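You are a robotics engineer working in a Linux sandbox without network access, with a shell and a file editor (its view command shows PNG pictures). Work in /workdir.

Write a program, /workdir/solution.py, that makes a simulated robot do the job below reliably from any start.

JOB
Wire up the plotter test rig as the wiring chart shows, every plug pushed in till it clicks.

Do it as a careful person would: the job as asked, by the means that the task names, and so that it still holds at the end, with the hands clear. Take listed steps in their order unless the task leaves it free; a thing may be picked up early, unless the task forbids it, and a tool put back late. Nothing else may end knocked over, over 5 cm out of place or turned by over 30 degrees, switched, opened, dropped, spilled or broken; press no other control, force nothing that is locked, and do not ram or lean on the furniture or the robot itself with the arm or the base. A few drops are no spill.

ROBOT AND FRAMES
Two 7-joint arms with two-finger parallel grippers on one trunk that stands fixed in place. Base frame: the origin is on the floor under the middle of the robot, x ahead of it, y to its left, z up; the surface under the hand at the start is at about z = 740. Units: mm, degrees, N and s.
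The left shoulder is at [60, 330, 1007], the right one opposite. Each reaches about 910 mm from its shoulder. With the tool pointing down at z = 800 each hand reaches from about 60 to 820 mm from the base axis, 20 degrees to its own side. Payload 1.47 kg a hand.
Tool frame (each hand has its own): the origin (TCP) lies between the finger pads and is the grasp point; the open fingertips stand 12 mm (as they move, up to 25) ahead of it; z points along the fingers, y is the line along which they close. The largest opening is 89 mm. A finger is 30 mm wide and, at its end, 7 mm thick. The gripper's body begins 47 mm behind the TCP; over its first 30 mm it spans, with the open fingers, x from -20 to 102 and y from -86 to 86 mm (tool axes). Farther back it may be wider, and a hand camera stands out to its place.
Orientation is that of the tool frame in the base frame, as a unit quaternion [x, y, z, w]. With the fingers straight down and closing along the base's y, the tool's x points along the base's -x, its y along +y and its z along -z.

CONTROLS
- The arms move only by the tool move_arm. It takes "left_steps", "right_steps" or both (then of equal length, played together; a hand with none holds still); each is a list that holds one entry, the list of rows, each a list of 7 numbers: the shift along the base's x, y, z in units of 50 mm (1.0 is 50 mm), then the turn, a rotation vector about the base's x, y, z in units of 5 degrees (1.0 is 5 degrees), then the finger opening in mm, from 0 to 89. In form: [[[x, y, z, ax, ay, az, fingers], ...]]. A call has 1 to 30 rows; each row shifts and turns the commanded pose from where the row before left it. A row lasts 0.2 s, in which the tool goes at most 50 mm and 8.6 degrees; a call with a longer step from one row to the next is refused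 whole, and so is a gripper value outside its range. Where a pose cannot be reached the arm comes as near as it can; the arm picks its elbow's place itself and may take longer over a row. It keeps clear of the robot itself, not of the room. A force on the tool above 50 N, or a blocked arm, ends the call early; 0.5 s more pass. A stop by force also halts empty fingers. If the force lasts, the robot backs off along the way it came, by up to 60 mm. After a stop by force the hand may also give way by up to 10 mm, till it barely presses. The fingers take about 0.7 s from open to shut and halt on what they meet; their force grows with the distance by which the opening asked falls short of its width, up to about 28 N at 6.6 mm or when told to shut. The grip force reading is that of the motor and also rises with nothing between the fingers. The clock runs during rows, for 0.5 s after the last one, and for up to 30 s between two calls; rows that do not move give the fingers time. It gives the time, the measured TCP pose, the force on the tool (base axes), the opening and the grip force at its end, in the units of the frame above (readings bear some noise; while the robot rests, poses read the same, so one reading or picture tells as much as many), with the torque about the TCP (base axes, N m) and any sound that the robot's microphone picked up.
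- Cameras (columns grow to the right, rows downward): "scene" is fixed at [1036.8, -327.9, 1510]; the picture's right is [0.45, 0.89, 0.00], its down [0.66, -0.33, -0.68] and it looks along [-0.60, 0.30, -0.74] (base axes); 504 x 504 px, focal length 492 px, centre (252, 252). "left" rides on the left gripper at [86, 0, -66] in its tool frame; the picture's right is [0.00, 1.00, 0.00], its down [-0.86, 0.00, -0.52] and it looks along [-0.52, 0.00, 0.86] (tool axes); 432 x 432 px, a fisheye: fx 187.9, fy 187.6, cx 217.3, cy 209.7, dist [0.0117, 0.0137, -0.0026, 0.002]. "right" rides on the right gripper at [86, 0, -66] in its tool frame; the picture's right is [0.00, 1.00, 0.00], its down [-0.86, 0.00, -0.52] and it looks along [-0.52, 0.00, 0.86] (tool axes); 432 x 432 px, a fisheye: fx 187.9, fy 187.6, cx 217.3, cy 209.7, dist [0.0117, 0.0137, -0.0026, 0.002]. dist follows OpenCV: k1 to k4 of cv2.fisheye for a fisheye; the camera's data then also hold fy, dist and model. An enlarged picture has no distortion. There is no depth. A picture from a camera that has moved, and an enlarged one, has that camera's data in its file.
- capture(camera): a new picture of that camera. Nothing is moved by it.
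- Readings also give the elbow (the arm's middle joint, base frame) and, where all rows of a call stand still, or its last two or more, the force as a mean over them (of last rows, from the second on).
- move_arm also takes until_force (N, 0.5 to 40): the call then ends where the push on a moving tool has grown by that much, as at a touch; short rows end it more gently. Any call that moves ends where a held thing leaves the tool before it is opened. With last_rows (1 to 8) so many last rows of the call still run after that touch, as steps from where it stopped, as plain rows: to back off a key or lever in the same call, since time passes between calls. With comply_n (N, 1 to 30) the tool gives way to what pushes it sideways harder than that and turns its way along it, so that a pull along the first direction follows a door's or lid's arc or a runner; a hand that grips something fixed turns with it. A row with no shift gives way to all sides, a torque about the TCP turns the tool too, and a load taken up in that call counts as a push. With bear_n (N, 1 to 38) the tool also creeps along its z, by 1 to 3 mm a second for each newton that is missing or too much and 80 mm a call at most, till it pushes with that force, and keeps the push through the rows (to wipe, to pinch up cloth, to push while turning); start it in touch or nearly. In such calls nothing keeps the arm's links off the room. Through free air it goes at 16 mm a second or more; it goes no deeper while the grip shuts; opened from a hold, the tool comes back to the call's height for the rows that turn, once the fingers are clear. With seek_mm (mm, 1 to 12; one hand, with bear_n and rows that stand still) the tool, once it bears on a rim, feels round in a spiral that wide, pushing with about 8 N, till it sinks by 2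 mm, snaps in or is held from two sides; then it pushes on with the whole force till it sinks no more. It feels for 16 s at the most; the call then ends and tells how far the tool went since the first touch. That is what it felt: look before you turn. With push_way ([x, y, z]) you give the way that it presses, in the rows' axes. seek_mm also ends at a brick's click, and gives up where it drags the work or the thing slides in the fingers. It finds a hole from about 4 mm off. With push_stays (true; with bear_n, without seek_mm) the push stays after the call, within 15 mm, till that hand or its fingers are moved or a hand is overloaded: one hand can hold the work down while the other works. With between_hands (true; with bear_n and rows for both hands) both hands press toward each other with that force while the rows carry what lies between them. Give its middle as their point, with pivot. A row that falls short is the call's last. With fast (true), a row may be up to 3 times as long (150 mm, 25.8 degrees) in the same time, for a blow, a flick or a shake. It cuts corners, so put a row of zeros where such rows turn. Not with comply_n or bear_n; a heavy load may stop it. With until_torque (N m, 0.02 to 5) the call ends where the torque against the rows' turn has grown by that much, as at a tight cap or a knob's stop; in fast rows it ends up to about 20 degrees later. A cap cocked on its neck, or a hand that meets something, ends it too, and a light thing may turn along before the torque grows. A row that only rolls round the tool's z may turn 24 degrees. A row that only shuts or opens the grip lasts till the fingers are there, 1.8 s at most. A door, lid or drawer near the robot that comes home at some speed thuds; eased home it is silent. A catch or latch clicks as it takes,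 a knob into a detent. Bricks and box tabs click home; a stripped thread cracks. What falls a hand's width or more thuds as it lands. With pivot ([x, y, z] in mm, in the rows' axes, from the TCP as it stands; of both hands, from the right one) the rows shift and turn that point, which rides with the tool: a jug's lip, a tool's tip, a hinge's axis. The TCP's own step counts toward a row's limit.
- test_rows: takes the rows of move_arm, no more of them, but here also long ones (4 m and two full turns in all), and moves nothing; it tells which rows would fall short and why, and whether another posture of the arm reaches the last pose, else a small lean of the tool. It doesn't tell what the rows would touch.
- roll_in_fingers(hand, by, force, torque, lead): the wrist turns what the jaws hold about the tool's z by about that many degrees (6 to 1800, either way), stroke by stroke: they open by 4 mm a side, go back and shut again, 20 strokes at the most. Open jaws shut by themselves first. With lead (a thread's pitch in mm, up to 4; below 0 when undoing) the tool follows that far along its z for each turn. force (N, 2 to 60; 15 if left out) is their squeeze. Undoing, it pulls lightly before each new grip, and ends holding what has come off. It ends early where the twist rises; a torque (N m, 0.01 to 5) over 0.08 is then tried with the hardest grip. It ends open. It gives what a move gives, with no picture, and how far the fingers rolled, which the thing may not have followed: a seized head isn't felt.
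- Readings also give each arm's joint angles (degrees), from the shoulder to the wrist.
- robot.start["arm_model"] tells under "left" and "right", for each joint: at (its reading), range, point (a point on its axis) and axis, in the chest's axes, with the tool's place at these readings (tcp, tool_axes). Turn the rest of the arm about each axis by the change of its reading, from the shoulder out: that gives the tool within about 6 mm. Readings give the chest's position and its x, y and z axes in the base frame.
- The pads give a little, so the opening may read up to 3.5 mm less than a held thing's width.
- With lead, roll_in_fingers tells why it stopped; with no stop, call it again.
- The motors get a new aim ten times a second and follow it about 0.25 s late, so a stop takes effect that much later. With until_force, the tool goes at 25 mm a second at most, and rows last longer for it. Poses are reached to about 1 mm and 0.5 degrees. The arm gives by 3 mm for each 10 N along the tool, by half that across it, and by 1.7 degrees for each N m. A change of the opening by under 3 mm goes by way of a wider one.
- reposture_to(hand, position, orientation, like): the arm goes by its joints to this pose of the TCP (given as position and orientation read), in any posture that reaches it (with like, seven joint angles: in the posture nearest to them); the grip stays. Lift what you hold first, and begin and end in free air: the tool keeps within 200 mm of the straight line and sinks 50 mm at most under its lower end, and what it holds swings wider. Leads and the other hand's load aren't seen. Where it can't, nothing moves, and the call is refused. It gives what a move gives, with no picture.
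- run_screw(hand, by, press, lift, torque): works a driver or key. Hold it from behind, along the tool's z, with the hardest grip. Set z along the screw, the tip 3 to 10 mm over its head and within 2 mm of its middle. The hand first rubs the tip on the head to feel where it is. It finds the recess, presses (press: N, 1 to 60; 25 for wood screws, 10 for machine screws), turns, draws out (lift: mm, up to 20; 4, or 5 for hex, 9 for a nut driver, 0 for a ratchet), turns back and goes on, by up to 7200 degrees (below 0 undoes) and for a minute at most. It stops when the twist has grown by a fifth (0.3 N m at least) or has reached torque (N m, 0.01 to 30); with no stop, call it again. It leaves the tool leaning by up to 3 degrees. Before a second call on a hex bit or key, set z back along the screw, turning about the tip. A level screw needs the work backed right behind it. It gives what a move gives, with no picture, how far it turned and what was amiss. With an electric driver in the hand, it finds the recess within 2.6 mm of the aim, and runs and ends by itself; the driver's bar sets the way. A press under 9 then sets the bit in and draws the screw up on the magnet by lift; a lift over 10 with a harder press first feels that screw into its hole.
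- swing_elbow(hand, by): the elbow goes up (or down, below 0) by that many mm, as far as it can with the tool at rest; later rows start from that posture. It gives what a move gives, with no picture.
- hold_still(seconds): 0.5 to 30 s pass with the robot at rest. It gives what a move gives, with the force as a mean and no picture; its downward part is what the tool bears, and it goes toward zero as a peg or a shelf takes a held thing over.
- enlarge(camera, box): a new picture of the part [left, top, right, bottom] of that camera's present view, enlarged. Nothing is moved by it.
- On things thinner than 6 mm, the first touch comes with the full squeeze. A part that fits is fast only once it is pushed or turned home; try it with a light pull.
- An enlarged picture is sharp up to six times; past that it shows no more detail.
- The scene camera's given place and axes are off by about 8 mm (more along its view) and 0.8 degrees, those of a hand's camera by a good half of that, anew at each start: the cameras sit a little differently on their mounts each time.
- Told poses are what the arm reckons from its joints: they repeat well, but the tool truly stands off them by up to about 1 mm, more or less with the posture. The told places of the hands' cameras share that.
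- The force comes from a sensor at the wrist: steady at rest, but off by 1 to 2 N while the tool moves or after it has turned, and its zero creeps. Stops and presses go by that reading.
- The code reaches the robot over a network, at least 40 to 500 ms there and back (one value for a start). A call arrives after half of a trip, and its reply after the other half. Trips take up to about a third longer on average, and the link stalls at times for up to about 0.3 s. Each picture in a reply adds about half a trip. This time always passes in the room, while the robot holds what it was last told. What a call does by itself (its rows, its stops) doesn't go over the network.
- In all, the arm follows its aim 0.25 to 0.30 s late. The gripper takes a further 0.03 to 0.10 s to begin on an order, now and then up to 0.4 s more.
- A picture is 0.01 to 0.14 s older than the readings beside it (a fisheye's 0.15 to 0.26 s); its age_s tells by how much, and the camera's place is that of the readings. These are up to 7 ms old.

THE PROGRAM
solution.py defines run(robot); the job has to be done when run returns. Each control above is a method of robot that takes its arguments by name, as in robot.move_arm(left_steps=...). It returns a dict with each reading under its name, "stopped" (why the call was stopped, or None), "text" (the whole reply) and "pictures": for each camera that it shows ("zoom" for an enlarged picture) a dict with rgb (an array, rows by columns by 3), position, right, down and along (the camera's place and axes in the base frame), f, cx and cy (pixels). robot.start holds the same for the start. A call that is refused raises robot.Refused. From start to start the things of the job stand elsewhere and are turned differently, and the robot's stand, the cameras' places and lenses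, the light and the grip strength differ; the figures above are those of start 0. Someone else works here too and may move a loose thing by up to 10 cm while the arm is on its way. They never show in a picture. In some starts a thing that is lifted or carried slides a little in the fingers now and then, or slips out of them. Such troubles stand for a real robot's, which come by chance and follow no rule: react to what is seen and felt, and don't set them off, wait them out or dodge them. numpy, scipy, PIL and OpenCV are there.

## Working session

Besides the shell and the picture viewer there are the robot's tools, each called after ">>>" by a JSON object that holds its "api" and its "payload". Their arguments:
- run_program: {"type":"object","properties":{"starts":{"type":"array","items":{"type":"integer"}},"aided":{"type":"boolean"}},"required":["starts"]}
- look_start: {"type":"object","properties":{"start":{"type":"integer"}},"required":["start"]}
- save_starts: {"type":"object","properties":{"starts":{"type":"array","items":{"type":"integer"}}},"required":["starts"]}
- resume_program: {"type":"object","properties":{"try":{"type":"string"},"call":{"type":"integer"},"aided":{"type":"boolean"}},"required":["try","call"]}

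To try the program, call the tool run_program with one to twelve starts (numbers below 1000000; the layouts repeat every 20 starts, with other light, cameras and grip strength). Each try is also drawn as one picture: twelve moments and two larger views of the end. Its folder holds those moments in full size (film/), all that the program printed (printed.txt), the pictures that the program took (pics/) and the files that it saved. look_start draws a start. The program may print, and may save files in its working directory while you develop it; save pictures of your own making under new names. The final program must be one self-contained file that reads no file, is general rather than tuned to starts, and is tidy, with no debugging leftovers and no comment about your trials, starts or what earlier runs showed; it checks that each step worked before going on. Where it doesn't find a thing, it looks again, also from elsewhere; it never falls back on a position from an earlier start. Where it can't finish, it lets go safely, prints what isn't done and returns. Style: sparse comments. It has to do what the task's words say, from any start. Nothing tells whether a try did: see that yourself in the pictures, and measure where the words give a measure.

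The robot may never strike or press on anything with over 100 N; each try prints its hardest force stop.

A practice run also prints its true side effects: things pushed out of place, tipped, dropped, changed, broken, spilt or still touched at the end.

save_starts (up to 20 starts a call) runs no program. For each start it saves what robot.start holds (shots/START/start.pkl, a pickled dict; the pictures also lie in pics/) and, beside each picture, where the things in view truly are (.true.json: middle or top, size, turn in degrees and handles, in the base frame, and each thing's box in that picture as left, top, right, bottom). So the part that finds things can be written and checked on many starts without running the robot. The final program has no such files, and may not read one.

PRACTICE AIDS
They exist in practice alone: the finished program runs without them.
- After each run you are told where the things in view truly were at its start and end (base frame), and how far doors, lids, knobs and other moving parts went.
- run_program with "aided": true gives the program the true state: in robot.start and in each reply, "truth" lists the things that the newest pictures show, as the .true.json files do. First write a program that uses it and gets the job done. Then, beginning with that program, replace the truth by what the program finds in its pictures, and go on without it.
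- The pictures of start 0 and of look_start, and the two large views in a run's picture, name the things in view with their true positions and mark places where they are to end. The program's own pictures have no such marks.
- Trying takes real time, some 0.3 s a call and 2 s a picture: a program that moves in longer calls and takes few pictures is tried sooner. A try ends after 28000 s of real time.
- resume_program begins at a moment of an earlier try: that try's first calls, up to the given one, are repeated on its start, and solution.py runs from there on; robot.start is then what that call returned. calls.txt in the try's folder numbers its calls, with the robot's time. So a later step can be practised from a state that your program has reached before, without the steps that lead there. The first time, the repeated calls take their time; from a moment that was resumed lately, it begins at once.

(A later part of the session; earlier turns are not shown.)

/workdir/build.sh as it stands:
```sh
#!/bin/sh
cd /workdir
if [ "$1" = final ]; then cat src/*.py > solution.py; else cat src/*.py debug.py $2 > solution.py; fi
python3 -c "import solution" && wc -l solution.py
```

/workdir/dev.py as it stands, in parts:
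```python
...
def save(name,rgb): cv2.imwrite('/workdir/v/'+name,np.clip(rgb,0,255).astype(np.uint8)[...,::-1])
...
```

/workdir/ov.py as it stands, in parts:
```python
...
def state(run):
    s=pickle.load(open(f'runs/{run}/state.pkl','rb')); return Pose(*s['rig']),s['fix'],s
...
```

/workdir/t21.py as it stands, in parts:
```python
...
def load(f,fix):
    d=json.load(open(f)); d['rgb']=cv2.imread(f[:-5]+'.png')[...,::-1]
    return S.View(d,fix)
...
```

```bash
cd /workdir/runs/047_start220 && n=$(grep -n "#276 " log.txt | cut -d: -f1); sed -n "$((n-12)),$((n+60))p" log.txt | cut -c1-220
```

```text
            fits 0.67 0.34 0.72 0.59
          <close_look [P([727.9 -46.6 746.8] [ 0.  0. -5.]), V]
      >plugging_grip [red, P([794.1 -51.1 745.8] [ 0.   0.  -5.9]), 2]
      >plugging_grip [red, P([727.9 -46.6 746.8] [ 0.  0. -5.]), 2]
      >rearrange [red, True]
        >fetch [red]
          >hover [red, G(right [ 705.2 -228.5  764.7] [ 7.8  0.  -0. ] o32 h[-0.   0.  22.4] sp63)]
            #271 t417 l n16 [329.7, 440.3, 1130.7] F [-0.1, -0.3, -0.5] g 88.8     el [-59, 494, 1225]
            #272 t422 r n16 [704.1, -227.9, 835.7] F [0.9, 0.0, 0.2] g 39.5     el [302, -324, 1181]
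            #274 enlarge 
          >close_on [red, G(right [ 705.2 -228.5  764.7] [ 7.8  0.  -0. ] o32 h[-0.   0.  22.4] sp63), 1]
            #275 t425 r n3 [706.2, -228.4, 785.5] F [0.8, -0.2, 0.2] g 32.8     el [316, -326, 1160]
            #276 t426 r n1 [705.1, -229.1, 784.1] F [0.6, -0.1, -0.2] g 32.8     el [315, -327, 1160]
            #277 t427 r n1 [705.1, -227.6, 784.1] F [0.6, 0.2, -0.2] g 32.8     el [315, -326, 1160]
            #278 t428 r n1 [705.3, -229.5, 785.6] F [0.7, -0.3, -0.1] g 32.8     el [314, -327, 1162]
            #279 t430 r n5 [704.8, -228.0, 764.4] F [0.1, 0.4, 0.4] g 32.8 ['until_force']    el [319, -326, 1153]
            #280 t432 r n1 [704.8, -228.0, 764.6] F [0.0, 0.3, 0.5] g 3.6     el [319, -326, 1153]
          >hoist [273.31]
            #281 t439 r n30 [577.1, -129.4, 1095.1] F [0.0, 0.0, -0.5] g 3.1     el [196, -304, 1270]
            #282 t444 r n17 [284.8, -115.2, 1094.4] F [0.3, 0.1, -0.9] g 3.1     el [-69, -345, 1275]
            #283 t446 r n10 [285.1, -115.2, 1094.7] F [0.0, -0.2, -0.8] g 3.1     el [-69, -345, 1275]
            #284 t453 r n27 [499.9, -115.4, 789.1] F [-22.9, 0.4, -1.6] g 3.6     el [213, -293, 1260]
            !hoist the right arm did not get there (it fell short)
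          !fetch the right arm did not get there (it fell short)
        !rearrange the right arm did not get there (it fell short)
      !pick the right arm did not get there (it fell short)
    !advance the right arm did not get there (it fell short)
  >recover []
    >lay_down []
      #285 t454 r n3 [511.9, -113.8, 821.9] F [0.1, 0.2, -0.4] g 3.1     el [190, -296, 1272]
      !lay_down the right arm did not get there (it fell short)
    >lay_down []
      #286 t456 r n1 [514.9, -111.5, 812.5] F [0.0, 0.4, -0.3] g 3.1     el [204, -294, 1265]
      >set_down [P([ 515.1 -111.9  768.1] [127.1 127.5   0. ])]
        #287 t457 r n3 [515.5, -111.8, 788.0] F [0.4, 0.5, 0.1] g 3.1     el [217, -291, 1257]
        #288 t460 r n6 [515.8, -112.4, 765.9] F [-0.6, -0.3, 0.9] g 3.1 ['until_force'] stopped in row 6 (right hand): the force on the tool changed by as much as was asked; the commanded pose now lies on the row's line,
        #289 t461 r n1 [514.7, -111.9, 767.1] F [-0.2, -0.3, 0.2] g 3.1     el [228, -288, 1249]
        >let_go [right]
          #291 t464 r n3 [514.5, -112.1, 812.8] F [-0.5, -0.1, -0.2] g 13.2     el [204, -294, 1265]
          #293 t467 r n5 [514.4, -112.2, 962.3] F [-0.1, -0.4, -0.2] g 80.1     el [144, -303, 1291]
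          #294 t468 r n1 [514.8, -112.3, 962.0] F [-0.1, -0.1, -0.1] g 80.1     el [144, -303, 1291]
          #296 capture 
          #297 t472 r n5 [514.5, -112.1, 961.9] F [-0.3, -0.2, -0.2] g 80.1     el [144, -302, 1291]
          #299 capture 
carries right red [467, 0]
          #300 t478 r n14 [329.8, -540.5, 1079.6] F [-0.1, 0.0, -0.1] g 80.1     el [-23, -304, 1292]
    #301 reposture_to 
  >advance [red]
    >pick [red, 2]
      >look_over [red]
        #302 t483 l n13 [544.6, 84.4, 969.4] F [-0.6, -0.5, 0.1] g 88.8     el [188, 415, 1262]
        #304 enlarge 
        #305 enlarge 
        #306 enlarge 
        #307 enlarge 
        #308 enlarge 
        #309 enlarge 
        >check_plugs [[V, V, V, V, V, V], red]
          >close_look [red, P([ 366.6 -195.4  746.5] [  0.    0.  112.5])]
            #311 enlarge 
            fits 0.88 0.68 0.87 0.67
          <close_look [P([ 365.4 -197.3  744.7] [  0.   0. 110.]), V]
          >close_look [red, P([ 287.8 -196.5  746.5] [  0.    0.  117.6])]
            #313 enlarge 
            fits 0.81 0.57 0.81 0.59
          <close_look [P([ 286.6 -198.5  744.9] [  0.    0.  116.4]), V]
      >plugging_grip [red, P([ 365.4 -197.3  744.7] [  0.   0. 110.]), 2]
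      <plugging_grip G(left [ 375.7 -193.5  766.7] [110.   0.  -0.] o28 h[-11.    0.   20.2] sp105)
      >plugging_grip [red, P([ 286.6 -198.5  744.9] [  0.    0.  116.4]), 2]
      <plugging_grip G(left [ 296.4 -193.6  766.7] [116.4   0.   -0. ] o28 h[-11.    0.   20.2] sp141)
      >is_crossed [red]
      <is_crossed False
      >take [red, P([ 286.6 -198.5  744.9] [  0.    0.  116.4]), fn]
```

View /workdir/runs/047_start220/film/08_453s.png

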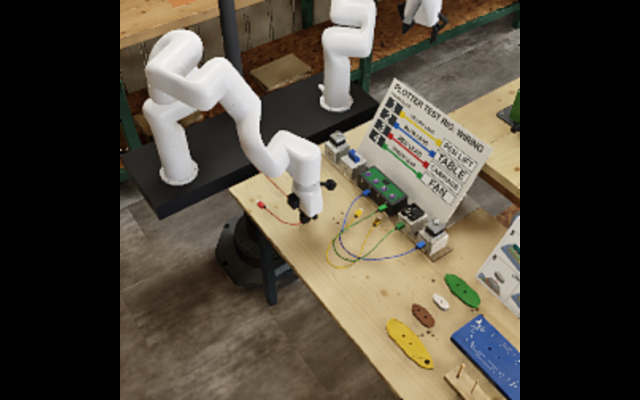

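```bash
cd /workdir && python3 -c "
from PIL import Image
im=Image.open('runs/047_start220/film/08_453s.png'); print(im.size)
im.crop((210,130,370,260)).resize((960,780),Image.LANCZOS).save('v/snag.png')
"; cat shots/0/pics/*scene*.true.json 2>/dev/null | head -60; ls shots | head -30
```

```text
(640, 400)
{"time_s": 0.0, "things": [{"name": "yellow lead", "centre": [631.0, -58.0, 743.0], "corners": [[625.0, 52.0, 746.0], [563.0, 29.0, 746.0], [631.0, -139.0, 742.0], [684.0, -119.0, 742.0]], "top_z": 746.0, "box": [243, 292, 333, 376]}, {"name": "yellow plug", "centre": [556.0, 48.0, 746.0], "size": [16.0, 13.0, 45.0], "yaw": 20.0, "tilt": 90, "foot_top_z": [740.0, 753.0], "box": [304, 278, 321, 294]}, {"name": "yellow plug", "centre": [618.0, 71.0, 746.0], "size": [16.0, 13.0, 45.0], "yaw": 20.0, "tilt": 90, "foot_top_z": [740.0, 753.0], "box": [331, 296, 348, 313]}, {"name": "blue lead", "centre": [438.0, -178.0, 742.0], "corners": [[463.0, -71.0, 746.0], [397.0, -76.0, 746.0], [408.0, -251.0, 741.0], [469.0, -254.0, 741.0]], "top_z": 746.0, "box": [140, 254, 237, 314]}, {"name": "blue plug", "centre": [396.0, -56.0, 746.0], "size": [16.0, 13.0, 45.0], "yaw": 5.0, "tilt": 90, "foot_top_z": [740.0, 753.0], "box": [220, 244, 240, 257]}, {"name": "blue plug", "centre": [462.0, -51.0, 746.0], "size": [16.0, 13.0, 45.0], "yaw": 5.0, "tilt": 90, "foot_top_z": [740.0, 753.0], "box": [236, 264, 257, 277]}, {"name": "red lead", "centre": [753.0, -175.0, 743.0], "corners": [[728.0, -68.0, 746.0], [710.0, -243.0, 742.0], [776.0, -253.0, 741.0], [793.0, -73.0, 746.0]], "top_z": 746.0, "box": [205, 381, 325, 463]}, {"name": "red plug", "centre": [729.0, -47.0, 746.0], "size": [16.0, 13.0, 45.0], "yaw": -4.0, "tilt": 90, "foot_top_z": [740.0, 753.0], "box": [305, 370, 330, 385]},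 {"name": "red plug", "centre": [795.0, -52.0, 746.0], "size": [16.0, 13.0, 45.0], "yaw": -4.0, "tilt": 90, "foot_top_z": [740.0, 753.0], "box": [324, 403, 350, 420]}, {"name": "green lead", "centre": [424.0, -61.0, 744.0], "corners": [[423.0, 50.0, 746.0], [364.0, -105.0, 742.0], [442.0, -136.0, 748.0], [485.0, 25.0, 746.0]], "top_z": 748.0, "box": [194, 242, 283, 283]}, {"name": "green plug", "centre": [431.0, 69.0, 746.0], "size": [16.0, 13.0, 45.0], "yaw": -22.0, "tilt": 90, "foot_top_z": [740.0, 753.0], "box": [279, 237, 300, 247]}, {"name": "green plug", "centre": [492.0, 44.0, 746.0], "size": [16.0, 13.0, 45.0], "yaw": -22.0, "tilt": 90, "foot_top_z": [740.0, 753.0], "box": [283, 260, 305, 270]}, {"name": "wiring chart", "centre": [547.0, 295.0, 873.0], "size": [420.0, 183.0, 265.0], "yaw": 1.0, "tilt": 0, "foot_top_z": [740.0, 1005.0], "box": [323, 81, 504, 327]}]}0
1
10
100
101
102
103
104
105
106
107
108
109
11
110
111
112
113
114
115
116
117
118
119
12
120
121
122
123
124
```

View /workdir/v/snag.png

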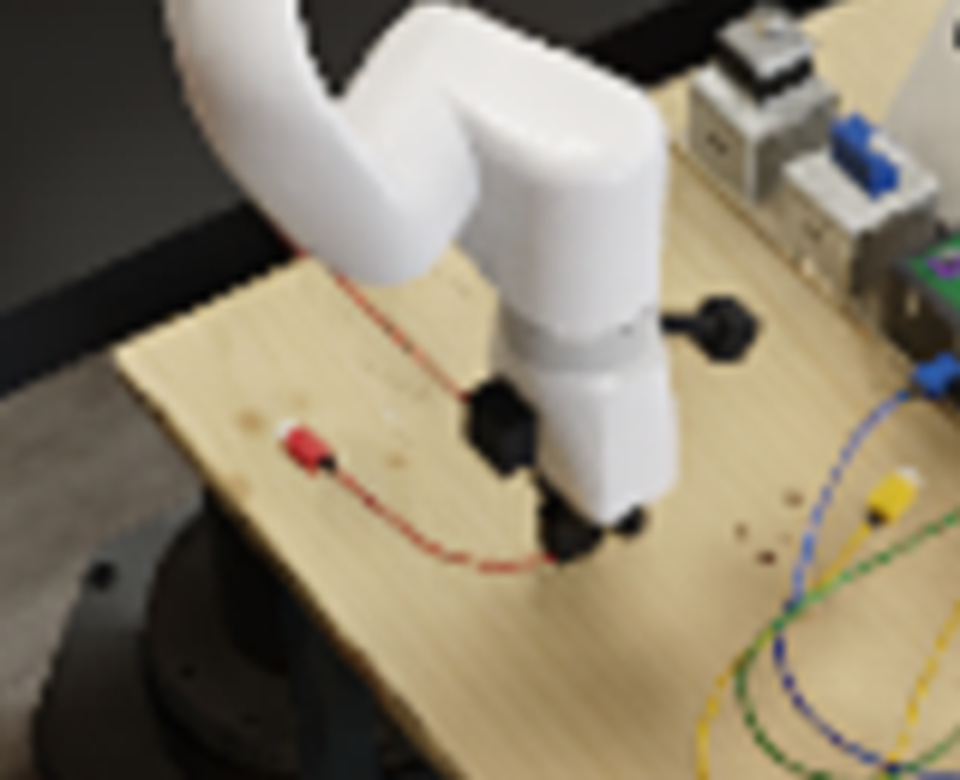

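```bash
cd /workdir && ls shots/0/pics; python3 - <<'E'
import json,numpy as np,cv2
from PIL import Image
outs=[]
for s in (0,1,2,3,4,9):
    j=json.load(open(f'shots/{s}/pics/000_scene.json'))
    im=np.array(Image.open(f'shots/{s}/pics/000_scene.png').convert('RGB'))
    xs=np.arange(50,950,2.);ys=np.arange(350,-400,-2.)
    X,Y=np.meshgrid(xs,ys)
    P=np.stack([X,Y,np.full_like(X,740)],-1)-np.array(j['position'])
    z=P@np.array(j['along']);u=P@np.array(j['right'])/z*j['f']+j['cx'];v=P@np.array(j['down'])/z*j['f']+j['cy']
    o=cv2.remap(im,u.astype('f4'),v.astype('f4'),cv2.INTER_LINEAR)
    for x in (100,150,200,250,300):
        cv2.line(o,(int((x-50)/2),300),(int((x-50)/2),375),(255,0,0),1); cv2.putText(o,str(x),(int((x-50)/2)-10,296),0,0.3,(255,0,0))
    outs.append(o)
Image.fromarray(np.vstack([np.hstack(outs[:3]),np.hstack(outs[3:])])).save('v/edge.png')
E
```

```text
000_left.json
000_left.png
000_left.true.json
000_right.json
000_right.png
000_right.true.json
000_scene.json
000_scene.png
000_scene.true.json
```

View /workdir/v/edge.png

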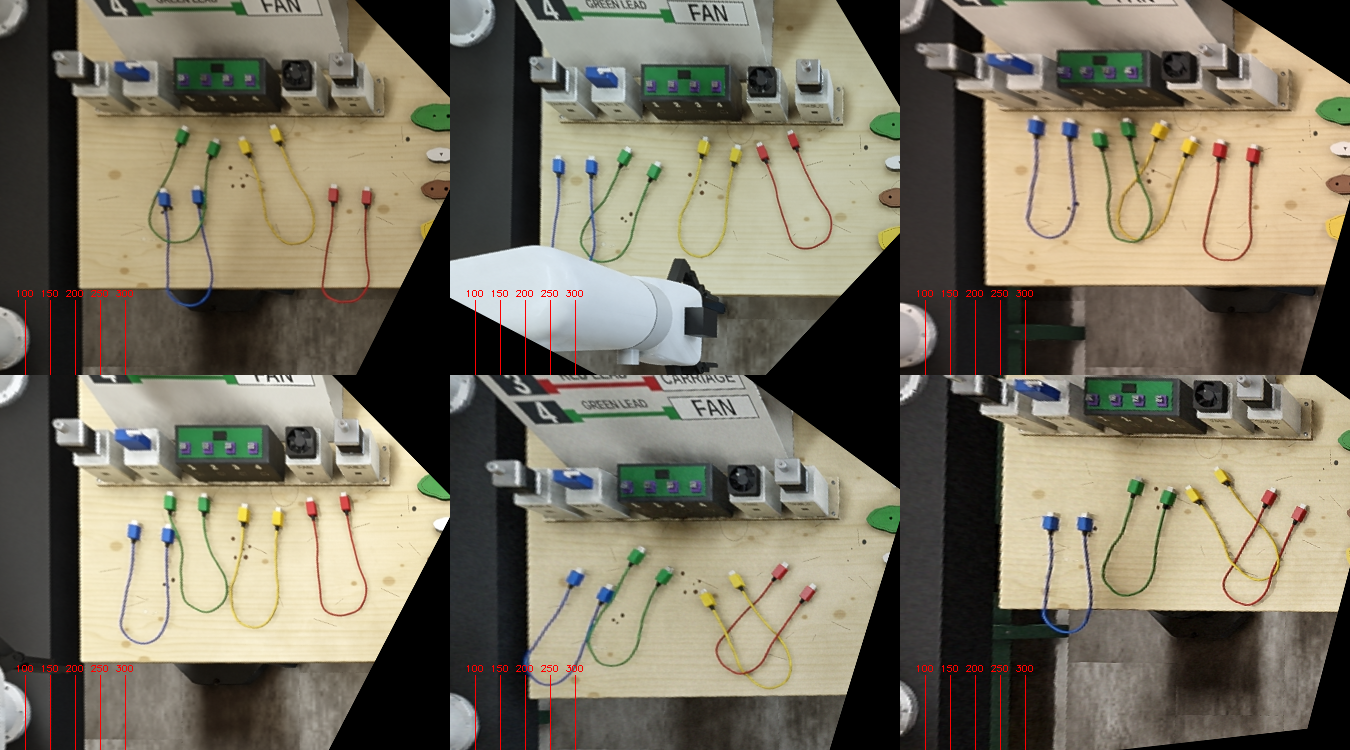

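```bash
cd /workdir && cat > t22.py <<'E'
import glob,re,pickle,numpy as np
rows=[]
for d in sorted(glob.glob('runs/0[2-4]*_start*')):
    if int(d[5:8])<26: continue
    try: L=open(d+'/log.txt').read().split('\n'); st=pickle.load(open(d+'/state.pkl','rb'))
    except Exception: continue
    at,ax=st['rig']
    i=0
    col=None
    for i,l in enumerate(L):
        m=re.search(r'>fetch \[(\w+)',l)
        if m: col=m.group(1)
        if '>hoist' in l:
            h=float(re.search(r'\[([\d.]+)',l).group(1))
            arm=re.search(r't\d+ (\w) n',L[i+1]); arm=arm.group(1) if arm else '?'
            ps=[];seen=False
            for k in L[i+1:]:
                if '>look_over' in k:
                    if seen or col not in k: break
                    seen=True
                if seen and '<close_look [P(' in k:
                    p=np.array(re.search(r'P\(\[([^\]]*)\]',k).group(1).split(),float); ps.append(((p-at)@ax)[:2])
                if seen and ('>plugging_grip' in k or '>rearrange' in k): break
            if seen: rows.append((d[5:],col,arm,h,ps))
xs=np.array([min(p[0] for p in r[4]) for r in rows if len(r[4])>=2])
xm=np.array([max(p[0] for p in r[4]) for r in rows if len(r[4])>=2])
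print(len(rows),len(xs),np.percentile(xs,[0,2,5,10,25,50,75,90,100]).round(),np.percentile(xm,[0,10,50,90,100]).round())
ys=np.array([p[1] for r in rows for p in r[4]]); print(np.percentile(ys,[0,2,10,50,90,98,100]).round())
for r in rows:
    if len(r[4])<2 or min(p[0] for p in r[4])<-300: print(r[:4],[p.round().tolist() for p in r[4]])
E
python3 t22.py
```

```text
Traceback (most recent call last):
  File "/workdir/t22.py", line 19, in <module>
    if seen or col not in k: break
               ^^^^^^^^^^^^
TypeError: 'in <string>' requires string as left operand, not NoneType
```

```bash
cd /workdir && sed -i "s/    col=None/    col='?'/" t22.py && python3 t22.py
```

```text
233 212 [-285. -281. -276. -273. -267. -261. -252. -243. -165.] [-267. -257. -245. -191.  -48.]
[-353. -307. -285. -238. -167. -143.  -87.]
('026_start60', 'yellow', 'r', 240.2) [[-250.0, -184.0]]
('026_start75', 'yellow', 'r', 241.42) [[-270.0, -198.0]]
('027_start62', 'yellow', 'r', 244.07) [[-250.0, -181.0]]
('027_start79', 'yellow', 'r', 250.77) [[-247.0, -189.0]]
('030_start109', 'yellow', 'l', 262.19) [[-230.0, -189.0]]
('030_start129', 'yellow', 'r', 284.67) [[-190.0, -303.0]]
('030_start129', 'yellow', 'l', 268.46) [[-247.0, -162.0]]
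('032_start204', 'yellow', 'r', 257.15) [[-220.0, -168.0]]
('038_start204', 'yellow', 'r', 267.18) [[-200.0, -163.0]]
('039_start204', 'blue', 'r', 379.1) [[-293.0, -178.0]]
('041_start212', 'yellow', 'r', 251.78) [[-238.0, -211.0]]
('041_start212', 'yellow', 'l', 253.42) [[-242.0, -146.0]]
('041_start229', 'blue', 'l', 273.85) [[-289.0, -225.0]]
('041_start229', 'blue', 'r', 241.32) [[-218.0, -232.0]]
('041_start229', 'blue', 'r', 279.91) [[-75.0, -167.0]]
('041_start229', 'yellow', 'r', 242.91) []
('045_start229', 'yellow', 'r', 259.76) [[-207.0, -294.0]]
('047_start225', 'yellow', 'l', 241.5) [[-245.0, -252.0]]
('047_start225', 'yellow', 'r', 245.75) [[-253.0, -243.0]]
('047_start225', 'yellow', 'l', 243.47) [[-227.0, -147.0]]
('047_start228', 'green', 'l', 279.6) [[-137.0, -234.0]]
```

```bash
cd /workdir && ./build.sh final && cat src/a_base.py src/b_rig.py
```

```text
1503 solution.py
"""Wire the plotter test rig as its chart shows.

Lengths are in mm and angles in degrees. A plug's own frame has its origin in the middle of
the coloured body, y toward the nose and z across the thin side. The rig's frame has its
origin on the table under the middle of the controller's front, with y into the sockets.
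"""
import itertools
from collections import namedtuple

import cv2
import numpy as np
from scipy.optimize import least_squares, linear_sum_assignment
from scipy.spatial import KDTree
from scipy.spatial.transform import Rotation

TABLE_Z = 740.0
COLOURS = ("red", "yellow", "green", "blue")
UP = np.array([0.0, 0.0, 1.0])


class Trouble(Exception):
    """A step did not work; the job may go on by looking again."""


def unit(v):
    v = np.asarray(v, float)
    return v / np.maximum(np.linalg.norm(v, axis=-1, keepdims=True), 1e-9)


def length(v):
    return np.linalg.norm(v, axis=-1)


def turn(vector):
    return Rotation.from_rotvec(vector, degrees=True).as_matrix()


def turn_vector(matrix):
    return Rotation.from_matrix(matrix).as_rotvec(degrees=True)


def wrap(angle):
    return (angle + 180.0) % 360.0 - 180.0


def heading(v):
    """The yaw that turns the base's y onto v."""
    return np.degrees(np.arctan2(-v[0], v[1]))


def distances(points, others):
    """How far each point is from the nearest of the others, seen from above."""
    points, others = np.asarray(points), np.reshape(others, (-1, 3))
    return np.minimum(KDTree(others[:, :2]).query(points[..., :2])[0], 1e4)


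def lattice(*ranges):
    return np.array(list(itertools.product(*ranges)), float)


class Pose(namedtuple("Pose", "at axes")):
    def world(self, local):
        return np.asarray(local, float) @ self.axes.T + self.at

    def local(self, world):
        return (np.asarray(world, float) - self.at) @ self.axes

    def then(self, other):
        return Pose(self.world(other.at), self.axes @ other.axes)

    def inverse(self):
        return Pose(-self.at @ self.axes, self.axes.T)

    def moved(self, shift):
        return Pose(self.at + shift, self.axes)


class View:
    """A picture with its camera; fix is the error of the camera's mount (shift, turn)."""

    def __init__(self, picture, fix):
        self.rgb = np.asarray(picture["rgb"], np.float32)
        self.focal = np.array([picture["f"], picture.get("fy") or picture["f"]])
        self.centre = np.array([picture["cx"], picture["cy"]])
        self.dist = picture.get("dist")
        axes = np.array([picture["right"], picture["down"], picture["along"]], float).T
        self.told = Pose(np.asarray(picture["position"], float), axes)
        self.correct(fix)

    def correct(self, fix):
        self.pose = self.told.then(Pose(fix[:3], turn(fix[3:])))

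    def pixels(self, local):
        if self.dist is None:
            flat = local[..., :2] / np.maximum(local[..., 2:], 1e-3)
        else:
            angle = np.arctan2(length(local[..., :2]), local[..., 2])
            angle = angle * np.polyval([*self.dist[::-1], 1.0], angle ** 2)
            flat = unit(local[..., :2]) * angle[..., None]
        return flat * self.focal + self.centre - 0.5

    def project(self, points):
        return self.pixels(self.pose.local(points))

    def sees(self, points, margin=0):
        uv = self.project(points)
        return ((uv >= margin) & (uv <= np.array(self.rgb.shape[1::-1]) - 1 - margin)).all(-1)

    def sample(self, points):
        return look_up(self.rgb, self.project(points))


def look_up(image, uv):
    uv = np.clip(uv, -9, 9999).astype(np.float32)
    return cv2.remap(image, uv[..., 0], uv[..., 1], cv2.INTER_LINEAR).reshape(uv.shape[:-1] + image.shape[2:])


class Sheet:
    """A grid of points on the x-y plane of a pose, for looking at that plane squarely."""

    def __init__(self, pose, x_range, y_range, step):
        self.pose, self.step = pose, step
        self.corner = np.array([x_range[0], y_range[1]], float)
        columns, rows = np.meshgrid(np.arange(round((x_range[1] - x_range[0]) / step) + 1),
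                                    np.arange(round((y_range[1] - y_range[0]) / step) + 1))
        self.points = self.point(np.dstack([columns, rows]))

    def point(self, uv):
        xy = self.corner + np.asarray(uv, float) * [self.step, -self.step]
        return self.pose.world(np.concatenate([xy, np.zeros_like(xy[..., :1])], -1))

    def pixel(self, points):
        return (self.pose.local(points)[..., :2] - self.corner) / [self.step, -self.step]


def level(z):
    return Pose(np.array([0.0, 0.0, z]), np.eye(3))


def tint(rgb, colour):
    """How much each pixel has of a colour; it counts as that colour from 1 on."""
    r, g, b = np.moveaxis(rgb, -1, 0)
    top = rgb.max(-1) + 25.0
    if colour == "red":
        return (r - np.maximum(g, b) - 1.5 * np.maximum(g - b, 0)) / top / 0.17
    if colour == "green":
        return (g - np.maximum(r, b) - 2) / top / 0.09
    if colour == "blue":
        return (b - np.maximum(r, g) - np.maximum(r - g, 0) - 4) / top / 0.11
    if colour == "purple":
        return (b - g) / top / 0.05
    return ((np.minimum(r, g) - b) / top - 0.25) / 0.17


def blobs(mask):
    count, labels, stats, _ = cv2.connectedComponentsWithStats(mask.astype(np.uint8))
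    return [(labels == i, stats[i]) for i in range(1, count) if stats[i, 4] >= 6]


def disc(radius):
    return cv2.getStructuringElement(cv2.MORPH_ELLIPSE, (2 * radius + 1, 2 * radius + 1))


# ---------------------------------------------------------------- the rig and its chart

BOARD_Z, BOARD_BEHIND = 76.0, 35.0
SOCKET_Z, SOCKET_PITCH = 39.0, 40.0
CONTROLLER_X = SOCKET_PITCH * np.array([-1.5, -0.5, 0.5, 1.5])
CHART_FOOT, CHART_LEAN = 88.0, 28.0
UPRIGHT = turn([90, 0, 0])


def find_board(view):
    """The rig's rough pose, from the green circuit board with the purple drivers."""
    sheet = Sheet(level(TABLE_Z + BOARD_Z), (150, 1000), (-300, 500), 1.5)
    rgb = view.sample(sheet.points)
    purple = tint(rgb, "purple") > 1
    solid = cv2.morphologyEx((tint(rgb, "green") > 1.1).astype(np.uint8), cv2.MORPH_CLOSE, disc(9))
    best, most = None, 30
    for mask, stats in blobs(cv2.morphologyEx(solid, cv2.MORPH_OPEN, disc(3))):
        if stats[4] < 1200:
            continue
        corners = sheet.point(cv2.boxPoints(cv2.minAreaRect(cv2.findNonZero(mask.astype(np.uint8)))))
        short, long = sorted([corners[1] - corners[0], corners[2] - corners[1]], key=length)
        if 120 < length(long) < 180 and 30 < length(short) < 70 and (purple & mask).sum() > most:
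            most = (purple & mask).sum()
            back = np.cross(UP, long)
            axes = turn([0, 0, heading(back * np.sign(back[1]))])
            best = Pose(corners.mean(0) - axes @ [0, BOARD_BEHIND, BOARD_Z], axes)
    return best


def front_of(rig, x=0.0):
    return rig.then(Pose(np.array([x, 0.0, SOCKET_Z]), UPRIGHT))


def socket_pattern(step, outlined):
    x, z = np.meshgrid(np.arange(-round(8.5 / step), round(8.5 / step) + 1) * step,
                       np.arange(-round(5.5 / step), round(5.5 / step) + 1) * step)
    outside = np.maximum(np.abs(x) - 5.9, np.abs(z) - 3.35)
    pattern = np.exp(-(outside / 0.6) ** 2) if outlined else np.tanh((outside + 0.35) / 0.5)
    return pattern.astype(np.float32)


def socket_matches(view, sheet, outlined):
    """For each point of the sheet, how well an empty socket fits there."""
    grey = np.log(view.sample(sheet.points).mean(-1) + 25)
    pattern = socket_pattern(sheet.step, outlined)
    rows, columns = (n // 2 for n in pattern.shape)
    fit = np.pad(cv2.matchTemplate(grey, pattern, cv2.TM_CCOEFF_NORMED), ((rows,) * 2, (columns,) * 2))
    seen = cv2.erode(view.sees(sheet.points).astype(np.uint8), np.ones(pattern.shape, np.uint8))
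    return fit * seen


def peak(fit):
    row, column = np.unravel_index(fit[1:-1, 1:-1].argmax(), fit[1:-1, 1:-1].shape) + np.array([1, 1])
    three = np.array([fit[row, column - 1:column + 2], fit[row - 1:row + 2, column]])
    bend = np.minimum(three[:, 0] - 2 * three[:, 1] + three[:, 2], -1e-6)
    offset = np.clip(0.5 * (three[:, 0] - three[:, 2]) / bend, -1, 1)
    return np.array([column, row]) + offset, fit[row, column]


def find_socket(view, front, outlined, within):
    """Where the view shows the socket that is expected at the origin of front, or None."""
    sheet = Sheet(front, (-within - 9, within + 9), (-within - 6, within + 6), 0.25)
    uv, fit = peak(socket_matches(view, sheet, outlined))
    return sheet.point(uv) if fit > (0.45 if outlined else 0.7) else None


def find_controller_sockets(view, rig):
    """Pixels of the controller's sockets, by their place in the row."""
    sheet = Sheet(front_of(rig), (-90, 90), (-22, 22), 0.25)
    fit = cv2.dilate(socket_matches(view, sheet, True), disc(8))
    total = sum(np.roll(fit, -round(x / sheet.step), 1) for x in CONTROLLER_X)
    total[:, np.abs(np.arange(total.shape[1]) * sheet.step - 90) > 18] = 0
    shift = sheet.point(peak(cv2.blur(total, (9, 9)))[0]) - sheet.pose.at
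    found = {i: find_socket(view, front_of(rig, x).moved(shift), True, 4)
             for i, x in enumerate(CONTROLLER_X)}
    return {i: view.project(point) for i, point in found.items() if point is not None}


def find_device_sockets(view, rig):
    """The rig's x of each socket that the view shows beside the controller."""
    sheet = Sheet(front_of(rig), (-320, 320), (-10, 10), 0.5)
    fit = socket_matches(view, sheet, False)
    xs = rig.local(sheet.points[0])[:, 0]
    grey = view.sample(sheet.points).mean(-1)
    fit[cv2.blur(grey, (15, 7)) > 0.85 * cv2.blur(grey, (51, 31))] = 0
    fit[:, np.abs(xs) < 100] = 0
    found = []
    while fit.max() > 0.75:
        found.append(rig.local(sheet.point(peak(fit)[0]))[0])
        fit[:, np.abs(xs - found[-1]) < 45] = 0
    return found


def adjust(rig, sightings):
    """Fit the rig's pose and the camera's mount to sightings (view, socket, pixel)."""
    def placed(q):
        return Pose(rig.at + q[6:9], turn([0, 0, q[9]]) @ rig.axes)

    def misses(q):
        for view in {s[0] for s in sightings}:
            view.correct(q[:6])
        seen = [(view.project(front_of(placed(q), CONTROLLER_X[i]).at) - uv) * 600 / view.focal
                for view, i, uv in sightings]
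        return np.concatenate([*seen, q[:3] / 5, q[3:6] / 0.5, q[6:] / [20, 20, 20, 3]])

    best = least_squares(misses, np.zeros(10), loss="soft_l1")
    return placed(best.x), best.x[:6], float(np.median(np.abs(best.fun[:-10])))


def socket_label(view, rig, x, on_controller):
    """The number or name written over a socket, cut out as a grey picture, or None."""
    half_width = 10 if on_controller else 27
    sheet = Sheet(front_of(rig, x), (-half_width, half_width), (9, 27), 0.3)
    if not view.sees(sheet.points).all():
        return None
    grey = view.sample(sheet.points).mean(-1)
    ink = (grey - np.median(grey)) * (1 if on_controller else -1)
    rows, columns = grey.shape
    boxes = np.array([s[:4] for _, s in blobs(ink > 0.5 * np.percentile(ink, 97))
                      if s[1] > 0 and s[1] + s[3] < rows and s[3] > 0.25 * rows])
    if not len(boxes):
        return None
    left, top = np.maximum(boxes[:, :2].min(0) - [5, 1], 0)
    right, bottom = (boxes[:, :2] + boxes[:, 2:]).max(0) + [5, 1]
    return grey[top:bottom, left:right]


def chart_plane(rig):
    return rig.then(Pose(np.array([0.0, CHART_FOOT, 0.0]), turn([90 - CHART_LEAN, 0, 0])))


def chart_rows(view, rig):
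    """For each lead's colour, grey pictures of what stands at the two ends of its line."""
    plane = chart_plane(rig)
    sheet = Sheet(plane, (-300, 300), (40, 300), 1.0)
    rgb = view.sample(sheet.points)
    rows = {}
    for colour in COLOURS:
        for mask, (_, _, width, height, _) in blobs(tint(rgb, colour) > 1.2):
            if 140 < width < 230 and height < 35:
                v, u = np.nonzero(mask)
                line = np.polyfit(u, v, 1)
                left, right = sheet.point([[end, np.polyval(line, end)] for end in (u.min(), u.max())])
                along, normal = unit(right - left), plane.axes[:, 2]
                axes = np.array([along, np.cross(normal, along), normal]).T
                ends = [Sheet(Pose(left, axes), (-65, 0), (-17, 25), 0.7),
                        Sheet(Pose(right, axes), (0, 140), (-17, 25), 0.7)]
                rows[colour] = [view.sample(end.points).mean(-1) for end in ends]
    return rows


def likeness(label, patch):
    """How well the label is found in the patch, at any size."""
    best = 0.0
    for height in np.arange(16, 48, 0.5):
        scale = height / len(label)
        sized = cv2.resize(label, None, fx=scale, fy=scale, interpolation=cv2.INTER_LINEAR)
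        if sized.shape[1] <= patch.shape[1]:
            sized = cv2.GaussianBlur(sized, (0, 0), 0.8)
            best = max(best, cv2.matchTemplate(patch, sized, cv2.TM_CCOEFF_NORMED).max())
    return best


def pair_off(patches, labels):
    """For each patch of the chart, the index of the label that reads the same, or None."""
    alike = np.array([[likeness(label, patch) for label in labels] for patch in patches])
    rows, columns = linear_sum_assignment(-alike)
    sure = (alike.argmax(1) == columns).all() and alike[rows, columns].min() > 0.8
    return list(columns) if sure else None
```

```bash
cd /workdir && cat src/c_plug.py src/cc_cable.py src/e_grip.py; python3 - <<'E'
import ast,re,builtins
s=open('/workdir/solution.py').read()
t=ast.parse(s)
defs=set()
for n in ast.walk(t):
    if isinstance(n,(ast.FunctionDef,ast.ClassDef)): defs.add(n.name)
for n in t.body:
    if isinstance(n,ast.Assign):
        for x in ast.walk(n.targets[0]):
            if isinstance(x,ast.Name): defs.add(x.id)
    if isinstance(n,(ast.Import,ast.ImportFrom)):
        for a in n.names: defs.add(a.asname or a.name)
print('unused',[d for d in defs if len(re.findall(r'\b'+re.escape(d)+r'\b',s))<2])
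stores={n.id for n in ast.walk(t) if isinstance(n,ast.Name) and isinstance(n.ctx,ast.Store)}|{a.arg for n in ast.walk(t) if isinstance(n,ast.arguments) for a in n.args+n.kwonlyargs+([n.vararg] if n.vararg else [])+([n.kwarg] if n.kwarg else [])}|{n.name for n in ast.walk(t) if isinstance(n,ast.ExceptHandler) and n.name}
print('undefined',{n.id for n in ast.walk(t) if isinstance(n,ast.Name)}-stores-defs-set(dir(builtins)))
print('longest',max(map(len,s.split('\n'))), 'open(' in s, 'truth' in s)
E
```

```text
# ---------------------------------------------------------------- plugs

PLUG_WIDTH, PLUG_HEIGHT, BODY_END, NOSE_END, BOOT_END = 16.0, 13.0, 13.0, 22.0, -23.0
LYING_Z = TABLE_Z + PLUG_HEIGHT / 2
SIGNS = lattice([-1, 1], [-1, 1], [-1, 1])


def block(half, bevel):
    return np.vstack([SIGNS * (np.array(half) - bevel * (1 - way)) for way in np.eye(3)])


def ring(radius, y):
    angles = np.linspace(0, 2 * np.pi, 16, endpoint=False)
    return np.array([radius * np.cos(angles), 0 * angles + y, radius * np.sin(angles)]).T


PARTS = {"boot": np.vstack([ring(4.1, -BODY_END), ring(2.75, BOOT_END)]),
         "body": block([PLUG_WIDTH / 2, BODY_END, PLUG_HEIGHT / 2], 1.2),
         "nose": block([5.0, 4.5, 2.5], 0.4) + [0, NOSE_END - 4.5, 0]}
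SPOTS = {"body": lattice([-5, 0, 5], [-9, -3, 3, 9.5], [5]),
         "beside": np.vstack([lattice([-13, 13], [-8, 0, 8], [0]), lattice([-8, 8], [-23, 22], [0])]),
         "boot": lattice([-1, 1], [-17, -20], [1.5]),
         "nose": lattice([-2, 2], [18.5, 20.5], [2.5]),
         "by nose": np.array([[-9, 21, 0], [9, 21, 0], [0, 28, 0]], float)}


def boot_of(plug):
    return plug.world([0.0, BOOT_END, 0.0])


def whiteness(rgb):
    return rgb.min(-1) / (rgb.max(-1) + 25)


def plug_scores(view, colour, guess, steps):
    """How much like a plug the view looks with guess changed by each step (shift, turn)."""
    turns = turn(steps[:, 3:])
    rgb = {name: view.sample(guess.world(np.einsum("nij,mj->nmi", turns, spots) + steps[:, None, :3]))
           for name, spots in SPOTS.items()}
    body, beside = (np.clip(tint(rgb[name], colour) - 0.5, 0, 1).mean(1) for name in ("body", "beside"))
    bright = rgb["body"].max(-1).mean(1, keepdims=True) + 10
    boot = np.clip((0.95 - rgb["boot"].max(-1) / bright) / 0.55, 0, 1).mean(1)
    nose = whiteness(rgb["nose"]) - whiteness(rgb["by nose"]).mean(1, keepdims=True)
    return 0.5 * (body - beside) + 0.25 * boot + 0.25 * np.clip(nose / 0.14, 0, 1).mean(1)


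def stepped(pose, step):
    return pose.then(Pose(step[:3], turn(step[3:])))


def best_step(view, colour, guess, steps):
    scores = plug_scores(view, colour, guess, steps)
    near = np.flatnonzero(scores > scores.max() - 0.03)
    near = near[length(steps[near, 3:] - steps[scores.argmax(), 3:]) < 30]
    return stepped(guess, steps[near].mean(0)), float(scores.max())


def lying_plugs(view, colour, x_range, y_range):
    """The plugs of this colour that lie in that part of the table, as (score, pose), best first."""
    sheet = Sheet(level(LYING_Z + 3), x_range, y_range, 1.5)
    mask = (tint(view.sample(sheet.points), colour) > 1).astype(np.float32)
    full = cv2.filter2D(mask, -1, disc(5) / disc(5).sum())
    full *= (cv2.blur(mask, (27, 27)) < 0.55) & view.sees(sheet.points, 4)
    steps = lattice(range(-6, 7, 2), range(-6, 7, 2), [0], [0], [0], range(-180, 180, 10))
    finer = lattice(range(-3, 4), range(-3, 4), [0], [0], [0], range(-16, 17, 4))
    found = []
    for _ in range(8):
        if full.max() < 0.6:
            break
        row, column = np.unravel_index(cv2.blur(full, (5, 5)).argmax(), full.shape)
        cv2.circle(full, (int(column), int(row)), 9, 0, -1)
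        seed = Pose(sheet.point([column, row]) - 3 * UP, np.eye(3))
        plug, score = best_step(view, colour, best_step(view, colour, seed, steps)[0], finer)
        if score > 0.55:
            found.append((score, plug))
    return distinct(found)


def distinct(found):
    kept = []
    for score, plug in sorted(found, key=lambda item: -item[0]):
        if all(length(plug.at - other.at) > 13 for _, other in kept):
            kept.append((score, plug))
    return kept


def outline(view, plug, hidden):
    """Points on the plug's visible outline: their part, place on the plug and outward way."""
    order = list(PARTS) if plug.local(view.pose.at)[1] < 0 else list(PARTS)[::-1]
    names, places, ways, nearer = [], [], [], []
    for name in [name for name in order if name != hidden]:
        corners = PARTS[name]
        uv = view.project(plug.world(corners)).astype(np.float32)
        hull = cv2.convexHull(uv, returnPoints=False).ravel()
        for a, b in zip(hull, np.roll(hull, -1)):
            count = max(1, round(length(corners[b] - corners[a]) / 1.5))
            way = unit((uv[b] - uv[a])[::-1] * [1, -1])
            if hidden == "sides" and name == "body" and abs(way[0]) > 0.9:
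                continue
            for share in (np.arange(count) + 0.5) / count:
                place = corners[a] + share * (corners[b] - corners[a])
                pixel = (uv[a] + share * (uv[b] - uv[a])).tolist()
                if place[1] > BOOT_END + 1 and all(
                        cv2.pointPolygonTest(shape, pixel, True) < -2 for shape in nearer):
                    names.append(name)
                    places.append(place)
                    ways.append(way)
        nearer.append(uv[hull])
    return np.array(names), np.array(places), np.array(ways)


def edges_near(view, colour, plug, reach, hidden):
    """The outline's points with the pixels of the edges found across them and their strength."""
    names, places, ways = outline(view, plug, hidden)
    per_mm = view.focal[0] / length(plug.at - view.pose.at)
    offsets = np.arange(-round(reach * 10) - 8, round(reach * 10) + 9) * 0.1 * per_mm
    start = view.project(plug.world(places))
    lines = start[:, None] + ways[:, None] * offsets[:, None]
    aside = ways[:, None, ::-1] * [1, -1] * 0.3 * per_mm
    rgb = sum(look_up(view.rgb, lines + k * aside) for k in (-1, 0, 1)) / 3
    coloured = np.clip(tint(rgb, colour) / 2, 0, 1)
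    looks = np.select([names[:, None] == "body", names[:, None] == "nose"],
                      [coloured, whiteness(rgb) * 4], -np.log(rgb.max(-1) + 15) * 1.5)
    looks = cv2.blur(looks.astype(np.float32), (7, 1))
    change = np.clip(looks[:, 3:-13] - looks[:, 13:-3], 0, 1)
    slope = length(rgb[:, 10:-6] - rgb[:, 6:-10]) / (length(rgb[:, 8:-8]).mean(1, keepdims=True) + 30)
    strength = change * slope * np.exp(-0.5 * (offsets[8:-8] / (reach * per_mm)) ** 2)
    best = strength.argmax(1)
    weights = np.sqrt(np.clip(strength.max(1) / 0.12, 0, 1))
    return places, ways, start + ways * offsets[8:-8][best, None], weights, per_mm


def fit_plug(view, colour, guess, doubt, hidden=None, start=(0,) * 6):
    """The plug's pose from its outline, and the share of the outline that bears it out.

    doubt tells how far off guess may be, along and about the plug's own axes. hidden is
    "sides" for a plug between the fingers and "nose" for one in a socket.
    """
    step = np.array(start, float)
    for reach in (3.0, 2.0, 1.2, 0.8, 0.6):
        places, ways, edges, weights, per_mm = edges_near(view, colour, stepped(guess, step), reach, hidden)

        def misses(q):
            return ((view.project(stepped(guess, q).world(places)) - edges) * ways).sum(1) / per_mm

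        for _ in range(3):
            trust = weights / np.sqrt(1 + (misses(step) / (0.3 * reach)) ** 2) / 0.3
            step = solve(lambda q: np.concatenate([misses(q) * trust, q / np.array(doubt)]), step)
    return stepped(guess, step), float(np.mean((np.abs(misses(step)) < 0.35) & (weights > 0.4)))


def solve(misses, start):
    """One step of Gauss and Newton toward the least squared misses."""
    now = misses(start)
    slopes = np.array([misses(start + 0.01 * way) - now for way in np.eye(len(start))]).T / 0.01
    return start - np.linalg.lstsq(slopes, now, rcond=None)[0]


# ---------------------------------------------------------------- cables

CABLE_WIDTH, CABLE_LENGTH, DROOP = 4.5, 425.0, 90.0
RAISED_Z = TABLE_Z + PLUG_HEIGHT
SPINE = lattice([0], np.arange(BOOT_END + 1, NOSE_END, 1.5), [0])


def cable_z(points, boots):
    """How high a cable is at these places, if it hangs from those boots of seated plugs."""
    share = (1 + np.cos(np.pi * np.minimum(distances(points, boots) / DROOP, 1))) / 2
    return TABLE_Z + CABLE_WIDTH / 2 + (SOCKET_Z - CABLE_WIDTH / 2) * share


def on_ray(points, view, z):
    """The places at height z that look the same as the points."""
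    rays = view.pose.at - points
    return points + rays * (z - points[:, 2:]) / rays[:, 2:]


def coloured(views, points, colour):
    """Which points of a patch of the table show that colour, each in the sharpest view of it."""
    mask = np.zeros(points.shape[:-1], bool)
    for view in sorted(views, key=lambda view: view.focal[0]):
        seen = view.sees(points)
        tints = tint(view.sample(points), colour)[seen]
        wood = np.median(tints) if colour == "yellow" and seen.any() else np.inf
        mask[seen] = tints > np.clip(wood + 1, 0.2, 1)
    return mask


def cable_points(views, colour, sheet, boots, lying):
    """Points on that cable, in views from one place; lying holds each colour's loose plugs."""
    points = sheet.points.copy()
    points[..., 2] = cable_z(points, boots)
    mask = coloured(views, points, colour)
    mask = np.any([blob for blob, _ in blobs(mask)] + [mask & False], axis=0)
    raised = cv2.morphologyEx(mask.astype(np.uint8), cv2.MORPH_OPEN, disc(4))[mask] > 0
    points = points[mask]
    keep = np.ones(len(points), bool)
    for other, plugs in lying.items():
        for plug in plugs:
            if other == colour:
                for z in TABLE_Z + np.array([2, 6, 10, 14]):
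                    keep &= (np.abs(plug.local(on_ray(points, views[0], z))) > [11.5, 16.5, 11]).any(1)
            else:
                top = plug.world(SPINE) + 5 * UP
                across = top[np.any([tint(view.sample(top), colour) > 1 for view in views], axis=0)]
                raised |= distances(on_ray(points, views[0], RAISED_Z), across) < 26
    raised &= points[:, 2] < RAISED_Z
    points[raised] = on_ray(points[raised], views[0], RAISED_Z)
    return points[keep]


def straight_stretch(points, near, strands):
    """The pose of the cable at a point, with the rest of it to the left, or None at a bend or fork."""
    radius, widest = (11, 3.5) if strands == 1 else (18, 30)
    around = points[length(points - near) < radius, :2]
    if len(around) < 15:
        return None
    spread, ways = np.linalg.eigh(np.cov(around.T))
    if spread[0] > widest or spread[1] < radius ** 2 / 4.8:
        return None
    middle = np.array([*around.mean(0), TABLE_Z + CABLE_WIDTH / 2])
    return min((Pose(middle, turn([0, 0, heading(way)])) for way in (ways[:, 1], -ways[:, 1])),
               key=lambda spot: sweep(spot, points))


def sweep(pose, points):
    """How far to the right of the pose the cable lies on the whole."""
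    return pose.local(points)[:, 0].mean() if len(points) else 0.0


# ---------------------------------------------------------------- grips

# hold is the pose of the gripped thing in the tool frame
Grip = namedtuple("Grip", "arm tool opening hold width")
SIDE_POINTS = lattice([0], np.linspace(-12, 12, 9), np.linspace(-5.5, 5.5, 6))
PLUG, CABLE = (PLUG_WIDTH, PLUG_HEIGHT), (CABLE_WIDTH, CABLE_WIDTH)
PLUG_DIAGONAL, TOPPLING_ROLL = 20.4, 52.0


def hold_of(ahead, deep, tilt=0.0, roll=0.0, yaw=0.0):
    """The hold on a plug that is ahead of the fingers' middle by so much."""
    return Pose(np.array([-ahead, 0.0, deep]), attitude(yaw, tilt, roll).T)


def tool_for(plug, hold):
    return plug.then(hold.inverse())


def pad_share(hold):
    """The share of the plug's side that lies on the pads."""
    x, _, z = hold.world(SIDE_POINTS).T
    return np.mean((np.abs(x) < FINGER_HALF - 0.5) & (z < FINGERTIP - 1))


def table_grip(arm, thing, size, floor, ahead, tilt, askew, slack, flip):
    """A grip on a lying thing of that width and height, the lowest fingertip floor above the table."""
    width, height = size
    flip += 180 * (arm.side == "right")
    axes = attitude(heading(thing.axes[:, 1]) + askew + flip, tilt)
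    opening = width + 2 * slack + 32 * np.sin(np.radians(abs(askew)))
    tips = np.array([[ahead - FINGER_HALF, 0, FINGERTIP], [ahead + FINGER_HALF, 0, FINGERTIP]])
    deep = (floor - height / 2 - (tips @ axes[2]).min()) / -axes[2, 2]
    middle = np.array([*thing.at[:2], TABLE_Z + height / 2])
    tool = Pose(middle - axes @ [-ahead, 0, deep], axes)
    return Grip(arm, tool, opening, hold_of(ahead, deep, tilt, 0, flip), width)


def fouls(grip, own, others):
    """Whether the fingers would meet a cable; only the lead's own may be between them."""
    points = np.vstack([own, others])
    x, y, z = grip.tool.local(points + CABLE_WIDTH / 2 * UP).T
    margin = np.where(points[:, 2] > TABLE_Z + 6, 4.0, 1.0)
    outer = grip.opening / 2 + np.where(z > 18, 7, 13.5)
    met = (z < FINGERTIP) & (np.abs(x) < FINGER_HALF + margin) & (np.abs(y) < outer + margin)
    met[:len(own)] &= np.abs(y[:len(own)]) > min(9, grip.opening / 2)
    return met.sum() > 2


def by_cost(options, ideal, weights):
    return options[np.argsort(np.abs(options - ideal) @ weights, kind="stable")]


# floor, ahead, tilt, askew, slack, flip
PLUGGING_GRIPS = by_cost(lattice([2, 5.5], [8, 11, 14], range(-5, 26, 5), [-20, -10, 0, 10, 20], [3, 6], [0]),
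                         [2, 11, 0, 0, 6, 0], [1.5, 1, 0.4, 0.5, 1.2, 0])
SHIFTING_GRIPS = by_cost(lattice([1.5, 5.5], [-12, -6, 0, 6, 12, 17], range(-40, 41, 10), [-24, -12, 0, 12, 24],
                                 [3, 7], [0, 180]),
                         [1.5, 0, 0, 0, 7, 0], [1.5, 0.4, 0.3, 0.5, 1.2, 0.01])
CABLE_GRIPS = by_cost(lattice([0], [0], range(-50, 51, 10), [-20, 0, 20], [4, 8, 14], [0, 180]),
                      [0, 0, 0, 0, 14, 0], [0, 0, 0.3, 0.6, 1.2, 0.01])
unused ['run']
undefined set()
longest 117 False False
```

```bash
cd /workdir && cp solution.py old/final_048.py
```

```text
(no output)
```

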